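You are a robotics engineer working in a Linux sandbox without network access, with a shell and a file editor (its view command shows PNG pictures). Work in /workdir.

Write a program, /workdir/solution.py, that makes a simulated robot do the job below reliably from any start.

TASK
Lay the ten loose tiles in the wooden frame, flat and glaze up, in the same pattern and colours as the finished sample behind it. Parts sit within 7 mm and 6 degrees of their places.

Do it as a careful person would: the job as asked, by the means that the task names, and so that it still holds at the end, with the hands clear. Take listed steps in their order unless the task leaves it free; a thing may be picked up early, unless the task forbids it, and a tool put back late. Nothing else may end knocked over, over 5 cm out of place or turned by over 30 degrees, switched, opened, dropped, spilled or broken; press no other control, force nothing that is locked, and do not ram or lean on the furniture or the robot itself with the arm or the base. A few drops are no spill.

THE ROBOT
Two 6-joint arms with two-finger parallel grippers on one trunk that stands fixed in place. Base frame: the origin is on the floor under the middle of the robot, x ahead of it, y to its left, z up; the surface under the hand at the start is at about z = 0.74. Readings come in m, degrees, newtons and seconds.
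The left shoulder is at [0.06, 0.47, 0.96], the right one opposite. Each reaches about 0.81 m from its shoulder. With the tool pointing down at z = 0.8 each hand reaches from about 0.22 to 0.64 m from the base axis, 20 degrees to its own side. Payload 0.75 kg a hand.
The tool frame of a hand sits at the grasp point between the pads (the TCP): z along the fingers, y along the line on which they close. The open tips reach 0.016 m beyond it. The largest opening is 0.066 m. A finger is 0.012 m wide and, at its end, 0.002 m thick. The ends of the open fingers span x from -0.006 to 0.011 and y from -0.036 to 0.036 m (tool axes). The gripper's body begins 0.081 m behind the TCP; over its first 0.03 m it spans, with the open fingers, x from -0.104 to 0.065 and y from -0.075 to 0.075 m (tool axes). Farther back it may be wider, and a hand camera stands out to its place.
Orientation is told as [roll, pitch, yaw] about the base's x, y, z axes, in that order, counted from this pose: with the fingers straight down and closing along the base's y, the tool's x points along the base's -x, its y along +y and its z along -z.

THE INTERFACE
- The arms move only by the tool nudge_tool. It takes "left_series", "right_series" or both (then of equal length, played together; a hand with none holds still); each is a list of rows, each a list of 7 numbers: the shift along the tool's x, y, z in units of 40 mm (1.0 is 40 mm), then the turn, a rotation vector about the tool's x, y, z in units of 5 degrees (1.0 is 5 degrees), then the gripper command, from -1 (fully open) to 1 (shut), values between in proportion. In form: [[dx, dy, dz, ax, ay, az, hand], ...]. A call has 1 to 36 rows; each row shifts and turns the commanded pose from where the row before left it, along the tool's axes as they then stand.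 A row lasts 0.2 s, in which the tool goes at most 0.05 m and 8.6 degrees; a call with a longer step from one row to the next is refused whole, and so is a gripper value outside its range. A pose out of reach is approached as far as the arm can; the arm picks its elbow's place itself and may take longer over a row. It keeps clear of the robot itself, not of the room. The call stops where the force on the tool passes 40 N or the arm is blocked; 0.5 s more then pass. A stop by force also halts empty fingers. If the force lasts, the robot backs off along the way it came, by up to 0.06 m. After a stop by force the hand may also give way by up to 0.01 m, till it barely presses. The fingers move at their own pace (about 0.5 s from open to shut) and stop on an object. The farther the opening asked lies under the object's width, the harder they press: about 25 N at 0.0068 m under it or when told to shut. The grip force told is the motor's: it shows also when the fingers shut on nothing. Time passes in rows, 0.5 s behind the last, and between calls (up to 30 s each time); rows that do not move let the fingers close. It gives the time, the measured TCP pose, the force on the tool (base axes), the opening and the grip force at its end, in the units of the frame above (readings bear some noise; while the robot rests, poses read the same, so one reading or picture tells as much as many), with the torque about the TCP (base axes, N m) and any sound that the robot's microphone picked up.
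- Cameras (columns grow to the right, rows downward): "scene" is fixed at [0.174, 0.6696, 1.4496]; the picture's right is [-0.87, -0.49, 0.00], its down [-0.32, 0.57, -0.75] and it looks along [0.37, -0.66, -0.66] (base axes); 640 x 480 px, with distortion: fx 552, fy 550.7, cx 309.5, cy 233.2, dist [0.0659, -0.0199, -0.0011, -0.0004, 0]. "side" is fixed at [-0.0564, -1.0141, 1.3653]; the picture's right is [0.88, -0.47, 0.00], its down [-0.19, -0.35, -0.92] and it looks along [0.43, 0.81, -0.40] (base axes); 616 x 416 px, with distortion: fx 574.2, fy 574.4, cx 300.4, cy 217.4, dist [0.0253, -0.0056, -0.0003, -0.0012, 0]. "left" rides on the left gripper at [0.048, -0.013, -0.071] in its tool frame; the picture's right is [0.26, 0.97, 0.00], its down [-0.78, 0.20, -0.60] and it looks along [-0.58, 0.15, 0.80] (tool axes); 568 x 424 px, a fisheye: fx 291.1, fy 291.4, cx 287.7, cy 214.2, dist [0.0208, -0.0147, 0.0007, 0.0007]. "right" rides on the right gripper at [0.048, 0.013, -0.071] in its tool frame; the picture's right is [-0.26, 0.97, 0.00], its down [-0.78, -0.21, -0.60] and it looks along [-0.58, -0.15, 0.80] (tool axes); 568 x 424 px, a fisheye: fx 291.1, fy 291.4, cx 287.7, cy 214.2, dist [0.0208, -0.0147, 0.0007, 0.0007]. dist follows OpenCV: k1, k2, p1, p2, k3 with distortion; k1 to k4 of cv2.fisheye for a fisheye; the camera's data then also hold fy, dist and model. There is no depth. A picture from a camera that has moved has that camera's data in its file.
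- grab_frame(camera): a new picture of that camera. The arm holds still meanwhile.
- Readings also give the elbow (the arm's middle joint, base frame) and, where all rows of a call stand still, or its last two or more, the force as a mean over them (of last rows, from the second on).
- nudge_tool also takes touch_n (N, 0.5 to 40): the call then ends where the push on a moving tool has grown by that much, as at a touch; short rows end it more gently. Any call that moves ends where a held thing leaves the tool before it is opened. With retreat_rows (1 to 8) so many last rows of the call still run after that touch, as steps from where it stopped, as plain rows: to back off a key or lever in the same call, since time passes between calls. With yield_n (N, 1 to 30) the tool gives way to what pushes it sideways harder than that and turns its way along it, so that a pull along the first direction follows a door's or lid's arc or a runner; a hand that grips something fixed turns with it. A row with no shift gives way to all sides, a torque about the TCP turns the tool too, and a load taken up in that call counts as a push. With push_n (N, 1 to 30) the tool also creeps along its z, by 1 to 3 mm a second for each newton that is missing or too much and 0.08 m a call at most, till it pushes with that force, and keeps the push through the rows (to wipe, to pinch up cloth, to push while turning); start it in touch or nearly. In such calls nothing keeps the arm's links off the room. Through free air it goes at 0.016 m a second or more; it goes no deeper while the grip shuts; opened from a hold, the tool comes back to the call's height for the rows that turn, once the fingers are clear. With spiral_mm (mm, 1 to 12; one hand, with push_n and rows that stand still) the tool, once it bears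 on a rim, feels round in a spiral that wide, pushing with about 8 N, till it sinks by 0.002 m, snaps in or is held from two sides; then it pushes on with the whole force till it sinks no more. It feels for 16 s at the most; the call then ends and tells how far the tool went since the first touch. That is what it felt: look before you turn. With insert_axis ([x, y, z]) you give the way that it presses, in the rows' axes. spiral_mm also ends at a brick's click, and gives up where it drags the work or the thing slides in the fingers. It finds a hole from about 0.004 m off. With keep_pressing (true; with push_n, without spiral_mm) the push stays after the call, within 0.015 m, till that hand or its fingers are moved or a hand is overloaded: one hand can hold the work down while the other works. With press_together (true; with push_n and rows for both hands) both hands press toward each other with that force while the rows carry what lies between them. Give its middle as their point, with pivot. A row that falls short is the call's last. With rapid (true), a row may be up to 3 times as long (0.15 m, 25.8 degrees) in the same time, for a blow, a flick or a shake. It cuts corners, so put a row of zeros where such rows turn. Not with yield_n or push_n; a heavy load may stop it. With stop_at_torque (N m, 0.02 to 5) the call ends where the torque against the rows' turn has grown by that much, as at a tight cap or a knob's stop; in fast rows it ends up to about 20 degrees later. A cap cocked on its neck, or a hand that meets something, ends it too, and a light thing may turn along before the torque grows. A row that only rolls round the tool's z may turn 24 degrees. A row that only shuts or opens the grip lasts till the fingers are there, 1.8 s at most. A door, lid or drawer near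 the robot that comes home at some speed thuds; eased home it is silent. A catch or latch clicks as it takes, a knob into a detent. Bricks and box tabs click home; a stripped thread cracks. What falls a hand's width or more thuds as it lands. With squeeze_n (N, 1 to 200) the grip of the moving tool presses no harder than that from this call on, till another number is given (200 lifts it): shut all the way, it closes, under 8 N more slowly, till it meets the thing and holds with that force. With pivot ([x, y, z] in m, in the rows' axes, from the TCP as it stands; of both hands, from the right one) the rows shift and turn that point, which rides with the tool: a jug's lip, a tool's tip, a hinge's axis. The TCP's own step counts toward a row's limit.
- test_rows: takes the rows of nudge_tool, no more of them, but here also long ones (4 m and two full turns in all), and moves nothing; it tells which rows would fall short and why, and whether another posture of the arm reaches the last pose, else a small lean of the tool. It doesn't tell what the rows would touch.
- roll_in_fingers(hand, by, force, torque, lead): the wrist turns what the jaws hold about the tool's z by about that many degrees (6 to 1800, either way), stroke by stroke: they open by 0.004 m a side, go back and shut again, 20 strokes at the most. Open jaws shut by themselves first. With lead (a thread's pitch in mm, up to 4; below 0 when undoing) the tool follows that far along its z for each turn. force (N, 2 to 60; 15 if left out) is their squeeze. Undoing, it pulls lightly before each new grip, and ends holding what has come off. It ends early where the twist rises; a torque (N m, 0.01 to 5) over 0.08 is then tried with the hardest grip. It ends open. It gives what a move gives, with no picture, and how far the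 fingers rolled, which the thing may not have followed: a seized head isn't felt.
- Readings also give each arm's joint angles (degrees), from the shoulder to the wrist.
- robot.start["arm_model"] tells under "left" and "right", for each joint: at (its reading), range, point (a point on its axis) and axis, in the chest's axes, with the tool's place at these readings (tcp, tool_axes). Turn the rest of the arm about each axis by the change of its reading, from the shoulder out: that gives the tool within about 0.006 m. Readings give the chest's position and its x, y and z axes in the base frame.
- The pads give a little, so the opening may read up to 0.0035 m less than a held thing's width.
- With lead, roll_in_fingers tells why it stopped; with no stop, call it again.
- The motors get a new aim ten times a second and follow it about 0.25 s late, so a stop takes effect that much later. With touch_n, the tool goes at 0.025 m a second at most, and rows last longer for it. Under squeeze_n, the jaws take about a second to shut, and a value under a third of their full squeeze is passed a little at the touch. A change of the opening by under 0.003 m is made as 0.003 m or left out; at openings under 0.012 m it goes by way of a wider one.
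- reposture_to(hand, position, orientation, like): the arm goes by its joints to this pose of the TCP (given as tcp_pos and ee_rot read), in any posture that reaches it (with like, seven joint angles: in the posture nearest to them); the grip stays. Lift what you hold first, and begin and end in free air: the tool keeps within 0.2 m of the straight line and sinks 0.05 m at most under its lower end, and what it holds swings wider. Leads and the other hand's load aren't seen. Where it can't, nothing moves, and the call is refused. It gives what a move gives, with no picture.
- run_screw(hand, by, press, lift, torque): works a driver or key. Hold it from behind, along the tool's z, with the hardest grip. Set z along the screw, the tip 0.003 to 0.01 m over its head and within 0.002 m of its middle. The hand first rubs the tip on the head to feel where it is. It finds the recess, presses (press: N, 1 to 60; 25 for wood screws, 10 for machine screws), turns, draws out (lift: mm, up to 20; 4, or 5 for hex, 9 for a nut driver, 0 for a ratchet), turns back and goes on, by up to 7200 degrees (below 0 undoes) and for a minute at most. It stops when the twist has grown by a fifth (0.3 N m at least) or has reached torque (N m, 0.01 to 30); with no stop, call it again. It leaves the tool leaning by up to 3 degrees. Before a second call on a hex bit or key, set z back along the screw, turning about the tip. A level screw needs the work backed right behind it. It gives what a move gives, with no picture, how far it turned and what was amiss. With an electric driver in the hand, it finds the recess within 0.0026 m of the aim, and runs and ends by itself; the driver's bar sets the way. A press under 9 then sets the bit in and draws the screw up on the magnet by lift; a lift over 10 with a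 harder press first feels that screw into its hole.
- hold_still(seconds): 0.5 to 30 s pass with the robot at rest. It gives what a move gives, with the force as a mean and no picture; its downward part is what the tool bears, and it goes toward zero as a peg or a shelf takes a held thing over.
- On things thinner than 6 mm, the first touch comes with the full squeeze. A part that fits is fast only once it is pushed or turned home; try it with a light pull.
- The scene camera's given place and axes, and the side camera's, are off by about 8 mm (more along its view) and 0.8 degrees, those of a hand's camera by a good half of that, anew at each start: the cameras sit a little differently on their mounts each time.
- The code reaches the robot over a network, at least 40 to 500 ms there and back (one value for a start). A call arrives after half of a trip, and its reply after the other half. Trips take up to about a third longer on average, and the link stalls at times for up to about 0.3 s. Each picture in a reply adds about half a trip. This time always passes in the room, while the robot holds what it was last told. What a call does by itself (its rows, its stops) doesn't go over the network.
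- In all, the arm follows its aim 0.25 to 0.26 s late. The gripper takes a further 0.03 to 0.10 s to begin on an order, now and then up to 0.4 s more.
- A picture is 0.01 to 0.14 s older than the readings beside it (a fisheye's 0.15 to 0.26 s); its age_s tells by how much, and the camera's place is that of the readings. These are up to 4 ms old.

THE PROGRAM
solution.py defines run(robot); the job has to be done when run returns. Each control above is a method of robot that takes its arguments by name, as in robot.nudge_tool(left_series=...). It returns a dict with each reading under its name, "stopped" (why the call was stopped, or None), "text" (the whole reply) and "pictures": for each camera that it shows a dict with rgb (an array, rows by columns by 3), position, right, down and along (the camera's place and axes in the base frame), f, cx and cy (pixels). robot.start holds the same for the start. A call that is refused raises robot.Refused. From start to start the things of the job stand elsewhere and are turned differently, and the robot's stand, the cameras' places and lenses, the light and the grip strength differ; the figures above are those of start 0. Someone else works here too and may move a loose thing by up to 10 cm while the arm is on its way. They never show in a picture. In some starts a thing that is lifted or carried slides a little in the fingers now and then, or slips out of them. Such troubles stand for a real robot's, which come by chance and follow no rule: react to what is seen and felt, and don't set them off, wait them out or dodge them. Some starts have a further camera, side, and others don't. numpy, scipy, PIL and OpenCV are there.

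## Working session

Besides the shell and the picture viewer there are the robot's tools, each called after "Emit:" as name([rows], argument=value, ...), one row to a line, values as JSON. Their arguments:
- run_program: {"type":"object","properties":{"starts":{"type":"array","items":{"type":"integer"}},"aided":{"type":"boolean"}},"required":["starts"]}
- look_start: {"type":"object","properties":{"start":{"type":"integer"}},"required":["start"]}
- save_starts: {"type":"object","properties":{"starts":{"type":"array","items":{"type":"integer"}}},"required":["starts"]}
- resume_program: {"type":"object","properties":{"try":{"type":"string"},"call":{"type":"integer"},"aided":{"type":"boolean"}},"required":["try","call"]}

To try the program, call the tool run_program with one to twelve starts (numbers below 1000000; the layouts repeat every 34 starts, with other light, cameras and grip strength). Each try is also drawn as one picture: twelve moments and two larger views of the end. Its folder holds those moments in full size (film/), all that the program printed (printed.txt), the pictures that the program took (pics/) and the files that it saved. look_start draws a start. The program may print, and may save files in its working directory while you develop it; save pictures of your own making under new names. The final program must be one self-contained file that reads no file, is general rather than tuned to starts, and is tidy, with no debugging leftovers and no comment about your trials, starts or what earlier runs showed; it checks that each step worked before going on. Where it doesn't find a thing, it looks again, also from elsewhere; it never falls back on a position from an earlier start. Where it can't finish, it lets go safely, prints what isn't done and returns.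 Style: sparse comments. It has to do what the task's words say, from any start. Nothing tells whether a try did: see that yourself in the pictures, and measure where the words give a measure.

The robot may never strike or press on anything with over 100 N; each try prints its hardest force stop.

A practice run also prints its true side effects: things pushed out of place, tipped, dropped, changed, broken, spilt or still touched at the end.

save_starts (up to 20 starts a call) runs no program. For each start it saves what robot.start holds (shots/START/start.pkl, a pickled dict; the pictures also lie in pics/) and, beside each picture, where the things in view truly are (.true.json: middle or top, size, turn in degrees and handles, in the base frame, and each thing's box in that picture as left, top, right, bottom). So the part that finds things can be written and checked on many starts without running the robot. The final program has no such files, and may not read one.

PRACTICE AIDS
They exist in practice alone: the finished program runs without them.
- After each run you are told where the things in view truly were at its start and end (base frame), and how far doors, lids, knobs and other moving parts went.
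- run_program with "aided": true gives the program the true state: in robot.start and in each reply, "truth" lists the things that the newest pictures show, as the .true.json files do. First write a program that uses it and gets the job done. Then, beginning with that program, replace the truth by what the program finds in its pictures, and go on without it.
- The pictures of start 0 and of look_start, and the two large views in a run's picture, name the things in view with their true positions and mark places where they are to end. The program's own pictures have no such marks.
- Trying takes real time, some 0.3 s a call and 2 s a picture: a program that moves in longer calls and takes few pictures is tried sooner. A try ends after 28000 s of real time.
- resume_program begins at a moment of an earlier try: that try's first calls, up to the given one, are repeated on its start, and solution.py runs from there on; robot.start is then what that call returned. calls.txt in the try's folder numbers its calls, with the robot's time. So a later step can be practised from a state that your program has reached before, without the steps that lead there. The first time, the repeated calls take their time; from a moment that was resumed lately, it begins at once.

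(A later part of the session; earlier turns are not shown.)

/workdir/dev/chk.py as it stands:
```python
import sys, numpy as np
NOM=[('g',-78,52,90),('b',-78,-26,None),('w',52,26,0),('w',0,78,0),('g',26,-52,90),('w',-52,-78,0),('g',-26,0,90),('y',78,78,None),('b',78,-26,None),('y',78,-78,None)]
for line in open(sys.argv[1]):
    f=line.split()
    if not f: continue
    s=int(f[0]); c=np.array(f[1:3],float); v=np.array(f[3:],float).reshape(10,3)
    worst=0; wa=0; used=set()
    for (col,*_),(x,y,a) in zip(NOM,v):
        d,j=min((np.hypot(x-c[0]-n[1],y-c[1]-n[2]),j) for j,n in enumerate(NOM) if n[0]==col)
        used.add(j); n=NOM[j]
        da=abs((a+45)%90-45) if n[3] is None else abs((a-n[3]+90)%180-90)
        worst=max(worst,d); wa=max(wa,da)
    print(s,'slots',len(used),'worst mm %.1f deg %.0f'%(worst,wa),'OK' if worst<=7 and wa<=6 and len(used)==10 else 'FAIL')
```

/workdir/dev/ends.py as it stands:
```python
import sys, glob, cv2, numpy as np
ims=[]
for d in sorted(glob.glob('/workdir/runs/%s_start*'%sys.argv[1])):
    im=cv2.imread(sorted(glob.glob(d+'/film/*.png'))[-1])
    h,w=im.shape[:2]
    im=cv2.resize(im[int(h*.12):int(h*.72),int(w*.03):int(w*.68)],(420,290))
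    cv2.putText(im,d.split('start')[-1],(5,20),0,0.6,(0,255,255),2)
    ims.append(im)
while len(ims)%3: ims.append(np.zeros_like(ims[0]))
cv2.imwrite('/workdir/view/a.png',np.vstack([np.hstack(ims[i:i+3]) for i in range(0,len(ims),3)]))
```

View /workdir/view/a.png

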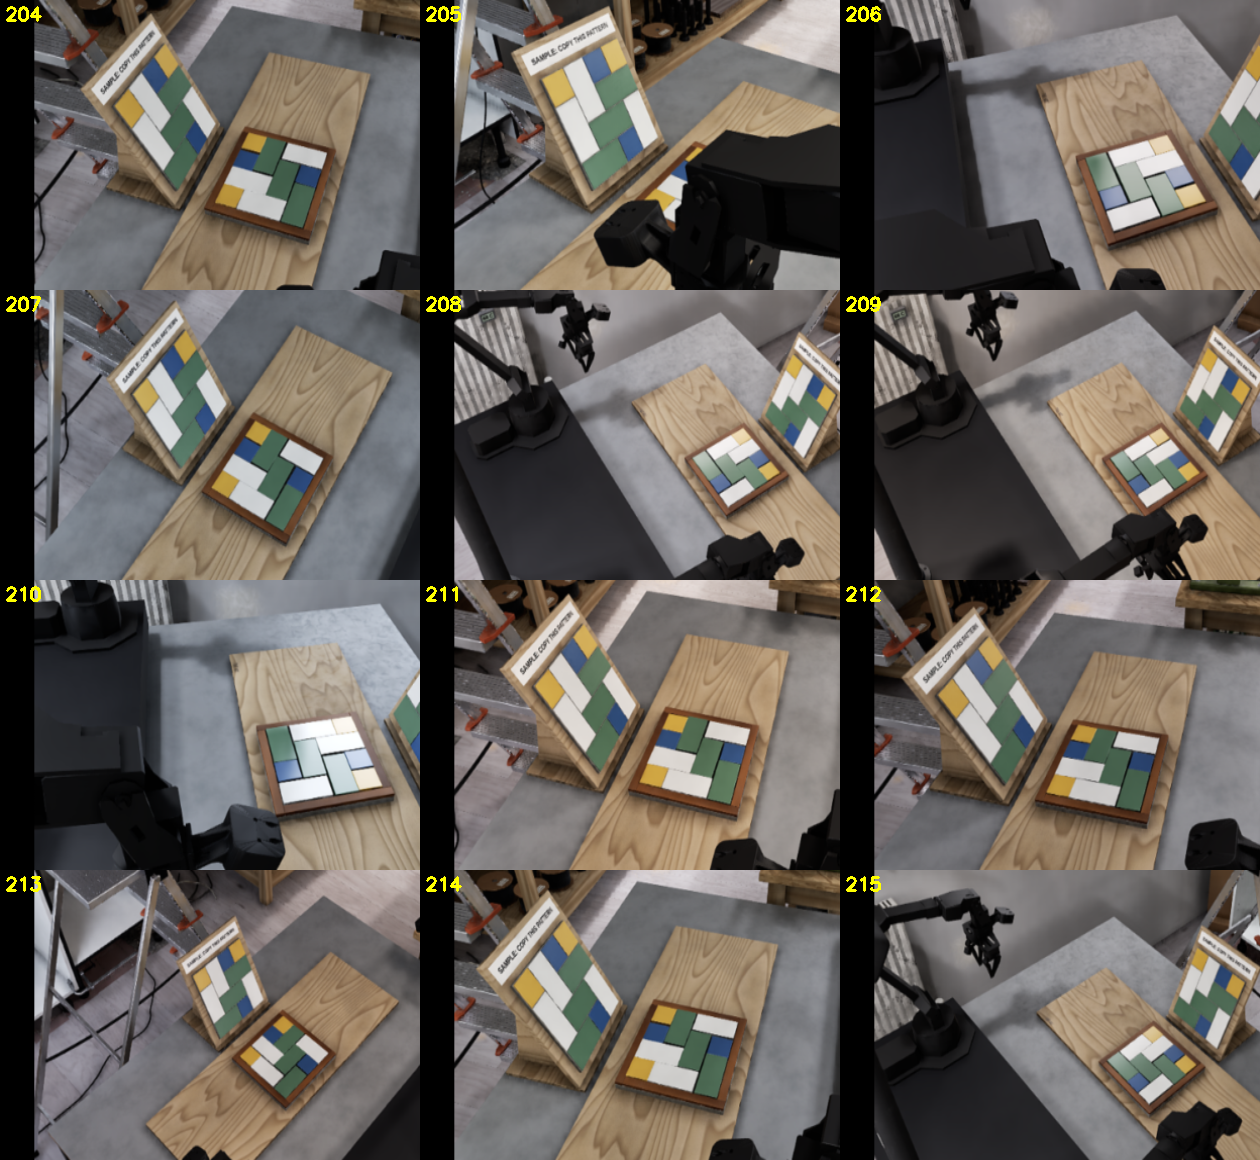

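Emit:
run_program(starts=[216,217,218,219,220,221,222,223,224,225,226,227], aided=false)

```text
start 216: the program ran to its end; ended at 584 s after 406 calls; force stops 0; side effects: none; picture: runs/030_start216/film.png
truly, at the start (base frame, m): oblong tile middle [0.465, 0.245, 0.757], turned -87.0 degrees; square tile middle [0.487, 0.346, 0.757], turned -29.0 degrees; oblong tile middle [0.55, -0.225, 0.757], turned -92.0 degrees; oblong tile middle [0.635, 0.245, 0.757], turned -93.0 degrees; oblong tile middle [0.635, -0.225, 0.757], turned -88.0 degrees; oblong tile middle [0.465, -0.225, 0.757], turned -86.0 degrees; oblong tile middle [0.55, 0.245, 0.757], turned -91.0 degrees; square tile middle [0.595, 0.36, 0.757], turned -94.0 degrees; square tile middle [0.595, -0.34, 0.757], turned -87.0 degrees; square tile middle [0.5, -0.34, 0.757], turned -96.0 degrees; wooden frame middle [0.545, 0.01, 0.761], turned -90.0 degrees; tile kit board middle [0.555, 0.01, 0.746], turned -90.0 degrees
truly, at the end (base frame, m): oblong tile middle [0.467, 0.062, 0.769], turned -89.0 degrees; square tile middle [0.467, -0.014, 0.769], turned 0.0 degrees; oblong tile middle [0.598, 0.038, 0.769], turned 0.0 degrees; oblong tile middle [0.547, 0.089, 0.769], turned 0.0 degrees; oblong tile middle [0.574, -0.043, 0.769], turned -90.0 degrees; oblong tile middle [0.493, -0.068, 0.769], turned 0.0 degrees; oblong tile middle [0.522, 0.012, 0.769], turned -89.0 degrees; square tile middle [0.623, 0.089, 0.769], turned -90.0 degrees; square tile middle [0.624, -0.015, 0.769], turned -90.0 degrees; square tile middle [0.623, -0.066, 0.769], turned -90.0 degrees
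All tiles are laid.

start 217: the program ran to its end; ended at 600 s after 391 calls; force stops 0; side effects: none; picture: runs/030_start217/film.png
truly, at the start (base frame, m): oblong tile middle [0.465, 0.245, 0.757], turned -87.0 degrees; square tile middle [0.5, 0.36, 0.757], turned -85.0 degrees; oblong tile middle [0.55, -0.225, 0.757], turned -92.0 degrees; oblong tile middle [0.635, 0.245, 0.757], turned -93.0 degrees; oblong tile middle [0.635, -0.225, 0.757], turned -88.0 degrees; oblong tile middle [0.465, -0.225, 0.757], turned -86.0 degrees; oblong tile middle [0.55, 0.245, 0.757], turned -91.0 degrees; square tile middle [0.595, 0.36, 0.757], turned -94.0 degrees; square tile middle [0.595, -0.34, 0.757], turned -87.0 degrees; square tile middle [0.5, -0.34, 0.757], turned -96.0 degrees; wooden frame middle [0.545, 0.01, 0.761], turned -90.0 degrees; tile kit board middle [0.555, 0.01, 0.746], turned -90.0 degrees
truly, at the end (base frame, m): oblong tile middle [0.467, 0.063, 0.769], turned -90.0 degrees; square tile middle [0.467, -0.013, 0.769], turned -90.0 degrees; oblong tile middle [0.598, 0.038, 0.769], turned 1.0 degrees; oblong tile middle [0.547, 0.089, 0.769], turned 0.0 degrees; oblong tile middle [0.574, -0.042, 0.769], turned -90.0 degrees; oblong tile middle [0.493, -0.067, 0.769], turned 0.0 degrees; oblong tile middle [0.522, 0.012, 0.769], turned -89.0 degrees; square tile middle [0.624, 0.088, 0.769], turned -90.0 degrees; square tile middle [0.624, -0.012, 0.769], turned -90.0 degrees; square tile middle [0.624, -0.068, 0.769], turned -90.0 degrees
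All tiles are laid.

start 218: the program ran to its end; ended at 825 s after 612 calls; force stops 0; side effects: none; picture: runs/030_start218/film.png
truly, at the start (base frame, m): oblong tile middle [0.515, 0.245, 0.757], turned -87.0 degrees; square tile middle [0.55, 0.36, 0.757], turned -85.0 degrees; oblong tile middle [0.6, -0.225, 0.757], turned -92.0 degrees; oblong tile middle [0.685, 0.245, 0.757], turned -93.0 degrees; oblong tile middle [0.685, -0.225, 0.757], turned -88.0 degrees; oblong tile middle [0.506, -0.209, 0.757], turned 65.0 degrees; oblong tile middle [0.6, 0.245, 0.757], turned -91.0 degrees; square tile middle [0.639, 0.368, 0.757], turned -35.0 degrees; square tile middle [0.645, -0.34, 0.757], turned -87.0 degrees; square tile middle [0.55, -0.34, 0.757], turned -96.0 degrees; wooden frame middle [0.595, 0.01, 0.761], turned -90.0 degrees; tile backer board middle [0.0, -0.95, 0.83], turned 90.0 degrees; tile kit board middle [0.605, 0.01, 0.746], turned -90.0 degrees
truly, at the end (base frame, m): oblong tile middle [0.518, 0.063, 0.769], turned -90.0 degrees; square tile middle [0.517, -0.013, 0.769], turned -90.0 degrees; oblong tile middle [0.649, 0.039, 0.769], turned -180.0 degrees; oblong tile middle [0.598, 0.089, 0.769], turned 0.0 degrees; oblong tile middle [0.624, -0.041, 0.769], turned -90.0 degrees; oblong tile middle [0.543, -0.068, 0.769], turned 0.0 degrees; oblong tile middle [0.572, 0.012, 0.769], turned -90.0 degrees; square tile middle [0.674, 0.089, 0.769], turned 0.0 degrees; square tile middle [0.674, -0.014, 0.769], turned -90.0 degrees; square tile middle [0.674, -0.066, 0.769], turned -90.0 degrees
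All tiles are laid.

start 219: the program ran to its end; ended at 845 s after 485 calls; force stops 0; side effects: none; picture: runs/030_start219/film.png
truly, at the start (base frame, m): oblong tile middle [0.465, 0.245, 0.757], turned -87.0 degrees; square tile middle [0.487, 0.347, 0.757], turned 136.0 degrees; oblong tile middle [0.55, -0.225, 0.757], turned -92.0 degrees; oblong tile middle [0.635, 0.245, 0.757], turned -93.0 degrees; oblong tile middle [0.635, -0.225, 0.757], turned -88.0 degrees; oblong tile middle [0.465, -0.225, 0.757], turned -86.0 degrees; oblong tile middle [0.55, 0.245, 0.757], turned -91.0 degrees; square tile middle [0.609, 0.347, 0.757], turned -12.0 degrees; square tile middle [0.595, -0.34, 0.757], turned -87.0 degrees; square tile middle [0.5, -0.34, 0.757], turned -96.0 degrees; wooden frame middle [0.545, 0.01, 0.761], turned -90.0 degrees; tile kit board middle [0.555, 0.01, 0.746], turned -90.0 degrees
truly, at the end (base frame, m): oblong tile middle [0.47, 0.062, 0.769], turned -89.0 degrees; square tile middle [0.471, -0.015, 0.769], turned -178.0 degrees; oblong tile middle [0.6, 0.04, 0.769], turned 1.0 degrees; oblong tile middle [0.55, 0.089, 0.769], turned 1.0 degrees; oblong tile middle [0.575, -0.042, 0.769], turned -89.0 degrees; oblong tile middle [0.498, -0.067, 0.769], turned 0.0 degrees; oblong tile middle [0.525, 0.013, 0.769], turned -89.0 degrees; square tile middle [0.626, 0.09, 0.769], turned 1.0 degrees; square tile middle [0.625, -0.01, 0.769], turned -89.0 degrees; square tile middle [0.628, -0.066, 0.769], turned -89.0 degrees
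All tiles are laid.

start 220: the program ran to its end; ended at 594 s after 427 calls; force stops 0; side effects: none; picture: runs/030_start220/film.png
truly, at the start (base frame, m): oblong tile middle [0.465, 0.245, 0.757], turned -87.0 degrees; square tile middle [0.5, 0.36, 0.757], turned -85.0 degrees; oblong tile middle [0.55, -0.225, 0.757], turned -92.0 degrees; oblong tile middle [0.635, 0.245, 0.757], turned -93.0 degrees; oblong tile middle [0.635, -0.225, 0.757], turned -88.0 degrees; oblong tile middle [0.465, -0.225, 0.757], turned -86.0 degrees; oblong tile middle [0.55, 0.245, 0.757], turned -91.0 degrees; square tile middle [0.595, 0.36, 0.757], turned -94.0 degrees; square tile middle [0.595, -0.34, 0.757], turned -87.0 degrees; square tile middle [0.491, -0.331, 0.757], turned 125.0 degrees; wooden frame middle [0.545, 0.01, 0.761], turned -90.0 degrees; tile kit board middle [0.555, 0.01, 0.746], turned -90.0 degrees
truly, at the end (base frame, m): oblong tile middle [0.468, 0.063, 0.769], turned -90.0 degrees; square tile middle [0.469, -0.013, 0.769], turned -89.0 degrees; oblong tile middle [0.598, 0.039, 0.769], turned 0.0 degrees; oblong tile middle [0.547, 0.089, 0.769], turned 0.0 degrees; oblong tile middle [0.572, -0.042, 0.769], turned -91.0 degrees; oblong tile middle [0.493, -0.067, 0.769], turned 0.0 degrees; oblong tile middle [0.522, 0.013, 0.769], turned -90.0 degrees; square tile middle [0.623, 0.089, 0.769], turned -90.0 degrees; square tile middle [0.623, -0.012, 0.769], turned -90.0 degrees; square tile middle [0.624, -0.065, 0.769], turned 90.0 degrees
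All tiles are laid.

start 221: the program ran to its end; ended at 659 s after 414 calls; force stops 0; side effects: none; picture: runs/030_start221/film.png
truly, at the start (base frame, m): oblong tile middle [0.465, 0.245, 0.757], turned -87.0 degrees; square tile middle [0.5, 0.36, 0.757], turned -85.0 degrees; oblong tile middle [0.55, -0.225, 0.757], turned -92.0 degrees; oblong tile middle [0.635, 0.245, 0.757], turned -93.0 degrees; oblong tile middle [0.635, -0.225, 0.757], turned -88.0 degrees; oblong tile middle [0.458, -0.235, 0.757], turned -54.0 degrees; oblong tile middle [0.55, 0.245, 0.757], turned -91.0 degrees; square tile middle [0.595, 0.36, 0.757], turned -94.0 degrees; square tile middle [0.595, -0.34, 0.757], turned -87.0 degrees; square tile middle [0.5, -0.34, 0.757], turned -96.0 degrees; wooden frame middle [0.545, 0.01, 0.761], turned -90.0 degrees; tile kit board middle [0.555, 0.01, 0.746], turned -90.0 degrees
truly, at the end (base frame, m): oblong tile middle [0.468, 0.063, 0.769], turned -90.0 degrees; square tile middle [0.467, -0.013, 0.769], turned -90.0 degrees; oblong tile middle [0.598, 0.038, 0.769], turned 0.0 degrees; oblong tile middle [0.547, 0.089, 0.769], turned 0.0 degrees; oblong tile middle [0.574, -0.042, 0.769], turned -91.0 degrees; oblong tile middle [0.493, -0.068, 0.769], turned 0.0 degrees; oblong tile middle [0.523, 0.013, 0.769], turned -89.0 degrees; square tile middle [0.624, 0.088, 0.769], turned -90.0 degrees; square tile middle [0.624, -0.012, 0.769], turned -91.0 degrees; square tile middle [0.624, -0.068, 0.769], turned -91.0 degrees
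All tiles are laid.

start 222: the program ran to its end; ended at 608 s after 446 calls; force stops 0; side effects: none; picture: runs/030_start222/film.png
truly, at the start (base frame, m): oblong tile middle [0.465, 0.195, 0.757], turned -87.0 degrees; square tile middle [0.5, 0.31, 0.757], turned -85.0 degrees; oblong tile middle [0.55, -0.275, 0.757], turned -92.0 degrees; oblong tile middle [0.635, 0.195, 0.757], turned -93.0 degrees; oblong tile middle [0.635, -0.275, 0.757], turned -88.0 degrees; oblong tile middle [0.449, -0.282, 0.757], turned 85.0 degrees; oblong tile middle [0.55, 0.195, 0.757], turned -91.0 degrees; square tile middle [0.595, 0.31, 0.757], turned -94.0 degrees; square tile middle [0.596, -0.377, 0.757], turned -174.0 degrees; square tile middle [0.5, -0.39, 0.757], turned -96.0 degrees; wooden frame middle [0.545, -0.04, 0.761], turned -90.0 degrees; tile kit board middle [0.555, -0.04, 0.746], turned -90.0 degrees
truly, at the end (base frame, m): oblong tile middle [0.468, 0.012, 0.769], turned -90.0 degrees; square tile middle [0.468, -0.067, 0.769], turned -90.0 degrees; oblong tile middle [0.599, -0.017, 0.769], turned -180.0 degrees; oblong tile middle [0.548, 0.037, 0.769], turned 1.0 degrees; oblong tile middle [0.574, -0.093, 0.769], turned -90.0 degrees; oblong tile middle [0.494, -0.119, 0.769], turned 0.0 degrees; oblong tile middle [0.523, -0.043, 0.769], turned -90.0 degrees; square tile middle [0.624, 0.038, 0.769], turned -89.0 degrees; square tile middle [0.625, -0.068, 0.769], turned -180.0 degrees; square tile middle [0.625, -0.118, 0.769], turned -90.0 degrees
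All tiles are laid.

start 223: the program ran to its end; ended at 617 s after 415 calls; force stops 0; side effects: none; picture: runs/030_start223/film.png
truly, at the start (base frame, m): oblong tile middle [0.465, 0.245, 0.757], turned -87.0 degrees; square tile middle [0.5, 0.36, 0.757], turned -85.0 degrees; oblong tile middle [0.55, -0.225, 0.757], turned -92.0 degrees; oblong tile middle [0.635, 0.245, 0.757], turned -93.0 degrees; oblong tile middle [0.635, -0.225, 0.757], turned -88.0 degrees; oblong tile middle [0.45, -0.21, 0.757], turned -175.0 degrees; oblong tile middle [0.55, 0.245, 0.757], turned -91.0 degrees; square tile middle [0.595, 0.36, 0.757], turned -94.0 degrees; square tile middle [0.595, -0.34, 0.757], turned -87.0 degrees; square tile middle [0.5, -0.34, 0.757], turned -96.0 degrees; wooden frame middle [0.545, 0.01, 0.761], turned -90.0 degrees; tile kit board middle [0.555, 0.01, 0.746], turned -90.0 degrees
truly, at the end (base frame, m): oblong tile middle [0.467, 0.063, 0.769], turned -90.0 degrees; square tile middle [0.467, -0.014, 0.769], turned -89.0 degrees; oblong tile middle [0.597, 0.038, 0.769], turned 0.0 degrees; oblong tile middle [0.548, 0.089, 0.769], turned 0.0 degrees; oblong tile middle [0.574, -0.04, 0.769], turned -90.0 degrees; oblong tile middle [0.493, -0.067, 0.769], turned -180.0 degrees; oblong tile middle [0.521, 0.012, 0.769], turned -89.0 degrees; square tile middle [0.624, 0.088, 0.769], turned -90.0 degrees; square tile middle [0.624, -0.013, 0.769], turned -90.0 degrees; square tile middle [0.624, -0.067, 0.769], turned -90.0 degrees
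All tiles are laid.

start 224: the program ran to its end; ended at 614 s after 394 calls; force stops 0; side effects: none; picture: runs/030_start224/film.png
truly, at the start (base frame, m): oblong tile middle [0.465, 0.245, 0.757], turned -87.0 degrees; square tile middle [0.5, 0.36, 0.757], turned -85.0 degrees; oblong tile middle [0.55, -0.225, 0.757], turned -92.0 degrees; oblong tile middle [0.635, 0.245, 0.757], turned -93.0 degrees; oblong tile middle [0.654, -0.246, 0.757], turned -8.0 degrees; oblong tile middle [0.465, -0.225, 0.757], turned -86.0 degrees; oblong tile middle [0.55, 0.245, 0.757], turned -91.0 degrees; square tile middle [0.595, 0.36, 0.757], turned -94.0 degrees; square tile middle [0.613, -0.329, 0.757], turned 157.0 degrees; square tile middle [0.5, -0.34, 0.757], turned -96.0 degrees; wooden frame middle [0.545, 0.01, 0.761], turned -90.0 degrees; tile kit board middle [0.555, 0.01, 0.746], turned -90.0 degrees
truly, at the end (base frame, m): oblong tile middle [0.467, 0.063, 0.769], turned -90.0 degrees; square tile middle [0.466, -0.013, 0.769], turned -90.0 degrees; oblong tile middle [0.597, 0.039, 0.769], turned 0.0 degrees; oblong tile middle [0.547, 0.089, 0.769], turned 0.0 degrees; oblong tile middle [0.573, -0.04, 0.769], turned 89.0 degrees; oblong tile middle [0.493, -0.067, 0.769], turned 0.0 degrees; oblong tile middle [0.52, 0.013, 0.769], turned -91.0 degrees; square tile middle [0.623, 0.089, 0.769], turned -90.0 degrees; square tile middle [0.623, -0.012, 0.769], turned 179.0 degrees; square tile middle [0.622, -0.068, 0.769], turned -91.0 degrees
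All tiles are laid.

start 225: the program ran to its end; ended at 640 s after 424 calls; force stops 0; side effects: none; picture: runs/030_start225/film.png
truly, at the start (base frame, m): oblong tile middle [0.465, 0.245, 0.757], turned -87.0 degrees; square tile middle [0.5, 0.36, 0.757], turned -85.0 degrees; oblong tile middle [0.55, -0.225, 0.757], turned -92.0 degrees; oblong tile middle [0.635, 0.245, 0.757], turned -93.0 degrees; oblong tile middle [0.635, -0.225, 0.757], turned -88.0 degrees; oblong tile middle [0.465, -0.225, 0.757], turned -86.0 degrees; oblong tile middle [0.55, 0.245, 0.757], turned -91.0 degrees; square tile middle [0.613, 0.349, 0.757], turned 27.0 degrees; square tile middle [0.595, -0.34, 0.757], turned -87.0 degrees; square tile middle [0.499, -0.331, 0.757], turned -34.0 degrees; wooden frame middle [0.545, 0.01, 0.761], turned -90.0 degrees; tile kit board middle [0.555, 0.01, 0.746], turned -90.0 degrees
truly, at the end (base frame, m): oblong tile middle [0.467, 0.062, 0.769], turned -90.0 degrees; square tile middle [0.467, -0.014, 0.769], turned -90.0 degrees; oblong tile middle [0.596, 0.038, 0.769], turned 0.0 degrees; oblong tile middle [0.547, 0.088, 0.769], turned 0.0 degrees; oblong tile middle [0.573, -0.043, 0.769], turned -90.0 degrees; oblong tile middle [0.493, -0.068, 0.769], turned 0.0 degrees; oblong tile middle [0.52, 0.012, 0.769], turned -89.0 degrees; square tile middle [0.623, 0.089, 0.769], turned 0.0 degrees; square tile middle [0.624, -0.012, 0.769], turned -90.0 degrees; square tile middle [0.624, -0.068, 0.769], turned 0.0 degrees
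All tiles are laid.

start 226: the program ran to its end; ended at 680 s after 479 calls; force stops 0; side effects: none; picture: runs/030_start226/film.png
truly, at the start (base frame, m): oblong tile middle [0.465, 0.245, 0.757], turned -87.0 degrees; square tile middle [0.5, 0.36, 0.757], turned -85.0 degrees; oblong tile middle [0.55, -0.225, 0.757], turned -92.0 degrees; oblong tile middle [0.635, 0.245, 0.757], turned -93.0 degrees; oblong tile middle [0.647, -0.22, 0.757], turned -76.0 degrees; oblong tile middle [0.465, -0.225, 0.757], turned -86.0 degrees; oblong tile middle [0.55, 0.245, 0.757], turned -91.0 degrees; square tile middle [0.595, 0.36, 0.757], turned -94.0 degrees; square tile middle [0.595, -0.34, 0.757], turned -87.0 degrees; square tile middle [0.5, -0.34, 0.757], turned -96.0 degrees; wooden frame middle [0.545, 0.01, 0.761], turned -90.0 degrees; tile kit board middle [0.555, 0.01, 0.746], turned -90.0 degrees
truly, at the end (base frame, m): oblong tile middle [0.468, 0.063, 0.769], turned -90.0 degrees; square tile middle [0.467, -0.015, 0.769], turned -90.0 degrees; oblong tile middle [0.598, 0.038, 0.769], turned 0.0 degrees; oblong tile middle [0.548, 0.088, 0.769], turned 0.0 degrees; oblong tile middle [0.572, -0.043, 0.769], turned -90.0 degrees; oblong tile middle [0.494, -0.067, 0.769], turned 0.0 degrees; oblong tile middle [0.522, 0.011, 0.769], turned -90.0 degrees; square tile middle [0.624, 0.088, 0.769], turned -90.0 degrees; square tile middle [0.623, -0.013, 0.769], turned -92.0 degrees; square tile middle [0.623, -0.069, 0.769], turned -90.0 degrees
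All tiles are laid.

start 227: the program ran to its end; ended at 685 s after 428 calls; force stops 0; side effects: none; picture: runs/030_start227/film.png
truly, at the start (base frame, m): oblong tile middle [0.465, 0.245, 0.757], turned -87.0 degrees; square tile middle [0.5, 0.36, 0.757], turned -85.0 degrees; oblong tile middle [0.55, -0.225, 0.757], turned -92.0 degrees; oblong tile middle [0.635, 0.245, 0.757], turned -93.0 degrees; oblong tile middle [0.654, -0.223, 0.757], turned -84.0 degrees; oblong tile middle [0.465, -0.225, 0.757], turned -86.0 degrees; oblong tile middle [0.55, 0.245, 0.757], turned -91.0 degrees; square tile middle [0.595, 0.36, 0.757], turned -94.0 degrees; square tile middle [0.609, -0.354, 0.757], turned -101.0 degrees; square tile middle [0.485, -0.353, 0.757], turned 172.0 degrees; wooden frame middle [0.545, 0.01, 0.761], turned -90.0 degrees; tile kit board middle [0.555, 0.01, 0.746], turned -90.0 degrees
truly, at the end (base frame, m): oblong tile middle [0.469, 0.063, 0.769], turned -90.0 degrees; square tile middle [0.468, -0.013, 0.769], turned -90.0 degrees; oblong tile middle [0.599, 0.038, 0.769], turned 0.0 degrees; oblong tile middle [0.548, 0.089, 0.769], turned 0.0 degrees; oblong tile middle [0.575, -0.043, 0.769], turned -90.0 degrees; oblong tile middle [0.493, -0.068, 0.769], turned 0.0 degrees; oblong tile middle [0.524, 0.012, 0.769], turned -89.0 degrees; square tile middle [0.624, 0.088, 0.769], turned -90.0 degrees; square tile middle [0.625, -0.013, 0.769], turned -90.0 degrees; square tile middle [0.625, -0.067, 0.769], turned 179.0 degrees
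All tiles are laid.
```

```bash
cd /workdir/dev; cp ../solution.py fallback_029.py; grep -n "TIGHT\|LOOSE\|LIMIT" p?_*.py; cat p5_world.py | sed -n 150,220p
```

```text
p1_base.py:32:# A tile is laid within TIGHT, left alone within LOOSE, and has to be within LIMIT.
p1_base.py:33:TIGHT, LOOSE, LIMIT = (0.0048, 3 * DEG), (0.006, 4.8 * DEG), (0.007, 6 * DEG)
p6_plan.py:340:        if self.world.seated(slot, *LOOSE):
p7_job.py:371:        elif self.world.seated(slot, *LOOSE):
p7_job.py:393:            bounds = LIMIT if slot.tries > 20 else LOOSE if slot.done or slot.tries > 5 else TIGHT
        for seen in self.discover(view, [BOARD_Z + THICK]):
            self.tiles.append(seen)
            same = next((tile for tile in self.sighted if tile.cells == seen.cells and np.linalg.norm(tile.p - seen.p) < 0.02), None)
            if same is None:
                self.sighted.append(seen)
            else:
                same.votes += seen.votes
                same.become(same if same.found else seen)
                same.paint(seen.hues)
        self.tiles = []
        for tile in sorted(self.sighted, key=lambda tile: -tile.votes):
            if tile.found and len(self.tiles) < TILES and not self.overlaps(tile):
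                self.tiles.append(tile)
        if (wood := wood_tone(view, self.bodies, self.frame)) is not None:
            for tile in self.tiles:
                if tile.fit > 0.45:
                    tile.paint(tile_hues(view, self.bodies, tile, wood)[0])
            if reading := read_sample(view, self.frame, wood):
                self.readings.append(reading)

    def discover(self, view, heights):
        """Yield the unknown tiles that show with their tops at these heights, the clearest first."""
        wood, options = wood_tone(view, self.bodies, self.frame), []
        for height in heights if wood is not None else []:
            for score, p, yaw, cells in tile_spots(view, self.board, height):
                tile = Tile(p - UP * THICK / 2, yaw, "white", cells)
                if self.taken(view, tile):
                    continue
                top = tile_hues(view, self.bodies + [tile], tile, wood)[1]
                if top is None or np.linalg.norm(top[1:] - wood[1:]) < 0.1 and top[0] < wood[0] + 0.15:
                    continue
                tile.paint(hues_of(top[1:] - wood[1:] + WOOD))
                tile.flat = abs(self.level(p) + THICK - height) < 0.002
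                fit = self.refit(view, tile, 0.004, 4 * DEG)
                tile.paint(tile_hues(view, self.bodies + [tile], tile, wood)[0])
                if fit > 0.62 - 0.2 * score and (tile.colour != "white" or top[0] > wood[0] - 0.15):
                    tile.votes = fit + score - 0.8
                    options.append(tile)
        for tile in sorted(options, key=lambda tile: -tile.votes - tile.flat):
            if not self.taken(view, tile):
                yield tile

    def overlaps(self, tile):
        inner = tile.place(tile.rim * 0.6 + UP * 0.002)
        return any((np.abs(other.local(inner)) < other.half + UP * 0.002).all(1).any() for other in self.bodies[1:])

    def taken(self, view, tile):
        """Whether a known tile already fills this one's place, or accounts for it in the picture."""
        rays = tile.place(tile.rim * 0.6 + UP * 0.002) - view.p
        who = cast(view.p, rays / np.linalg.norm(rays, axis=1)[:, None], self.bodies)[1]
        return self.overlaps(tile) or any(i and body.fit > 0.4 and (who == i).mean() > 0.7 for i, body in enumerate(self.bodies))

    def pattern(self):
        """The slots for the tiles found, and how many cells and tiles seem to be of another colour; no slots while anything is missing."""
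        tiles = self.bodies[1:]
        if not self.readings or len(tiles) != TILES or sum(tile.cells for tile in tiles) != CELLS ** 2:
            return [], np.inf
        hues = np.max([hues for hues, _ in self.readings], axis=0)
        slots = best_pattern(hues, np.mean([seams for _, seams in self.readings], axis=0), tiles)
        shown = np.array(COLOURS)[hues.argmax(1)].reshape(CELLS, CELLS)
        return slots, sum(colour != slot.colour for slot in slots for colour in (slot.tile.colour, *shown[tuple(slot.spots.T)]))

    def misfit(self, slot):
        """How far a slot's tile lies from its place, and by what angle."""
        tile = slot.tile
        return (np.linalg.norm(self.frame.local(tile.p) - slot.middle),
                abs(wrap(tile.yaw - self.frame.yaw - slot.yaw, tile.period)))

    def seated(self, slot, shift, spin):
        off, turned = self.misfit(slot)
        return slot.tile.found and slot.tile.flat and off < shift and turned < spin
```

```bash
cd /workdir/dev; cat > e030.txt <<'EOF'
216 545 10 467 62 -89 467 -14 0 598 38 0 547 89 0 574 -43 -90 493 -68 0 522 12 -89 623 89 -90 624 -15 -90 623 -66 -90
217 545 10 467 63 -90 467 -13 -90 598 38 1 547 89 0 574 -42 -90 493 -67 0 522 12 -89 624 88 -90 624 -12 -90 624 -68 -90
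218 595 10 518 63 -90 517 -13 -90 649 39 -180 598 89 0 624 -41 -90 543 -68 0 572 12 -90 674 89 0 674 -14 -90 674 -66 -90
219 545 10 470 62 -89 471 -15 -178 600 40 1 550 89 1 575 -42 -89 498 -67 0 525 13 -89 626 90 1 625 -10 -89 628 -66 -89
220 545 10 468 63 -90 469 -13 -89 598 39 0 547 89 0 572 -42 -91 493 -67 0 522 13 -90 623 89 -90 623 -12 -90 624 -65 90
221 545 10 468 63 -90 467 -13 -90 598 38 0 547 89 0 574 -42 -91 493 -68 0 523 13 -89 624 88 -90 624 -12 -91 624 -68 -91
222 545 -40 468 12 -90 468 -67 -90 599 -17 -180 548 37 1 574 -93 -90 494 -119 0 523 -43 -90 624 38 -89 625 -68 -180 625 -118 -90
223 545 10 467 63 -90 467 -14 -89 597 38 0 548 89 0 574 -40 -90 493 -67 -180 521 12 -89 624 88 -90 624 -13 -90 624 -67 -90
224 545 10 467 63 -90 466 -13 -90 597 39 0 547 89 0 573 -40 89 493 -67 0 520 13 -91 623 89 -90 623 -12 179 622 -68 -91
225 545 10 467 62 -90 467 -14 -90 596 38 0 547 88 0 573 -43 -90 493 -68 0 520 12 -89 623 89 0 624 -12 -90 624 -68 0
226 545 10 468 63 -90 467 -15 -90 598 38 0 548 88 0 572 -43 -90 494 -67 0 522 11 -90 624 88 -90 623 -13 -92 623 -69 -90
227 545 10 469 63 -90 468 -13 -90 599 38 0 548 89 0 575 -43 -90 493 -68 0 524 12 -89 624 88 -90 625 -13 -90 625 -67 179
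EOF
python3 chk.py e030.txt; python3 ends.py 030
```

```text
216 slots 10 worst mm 3.6 deg 1 OK
217 slots 10 worst mm 4.1 deg 1 OK
218 slots 10 worst mm 3.6 deg 0 OK
219 slots 10 worst mm 6.7 deg 2 OK
220 slots 10 worst mm 4.2 deg 1 OK
221 slots 10 worst mm 5.0 deg 1 OK
222 slots 10 worst mm 5.0 deg 1 OK
223 slots 10 worst mm 3.6 deg 1 OK
224 slots 10 worst mm 4.0 deg 1 OK
225 slots 10 worst mm 4.1 deg 1 OK
226 slots 10 worst mm 3.2 deg 2 OK
227 slots 10 worst mm 5.4 deg 1 OK
```

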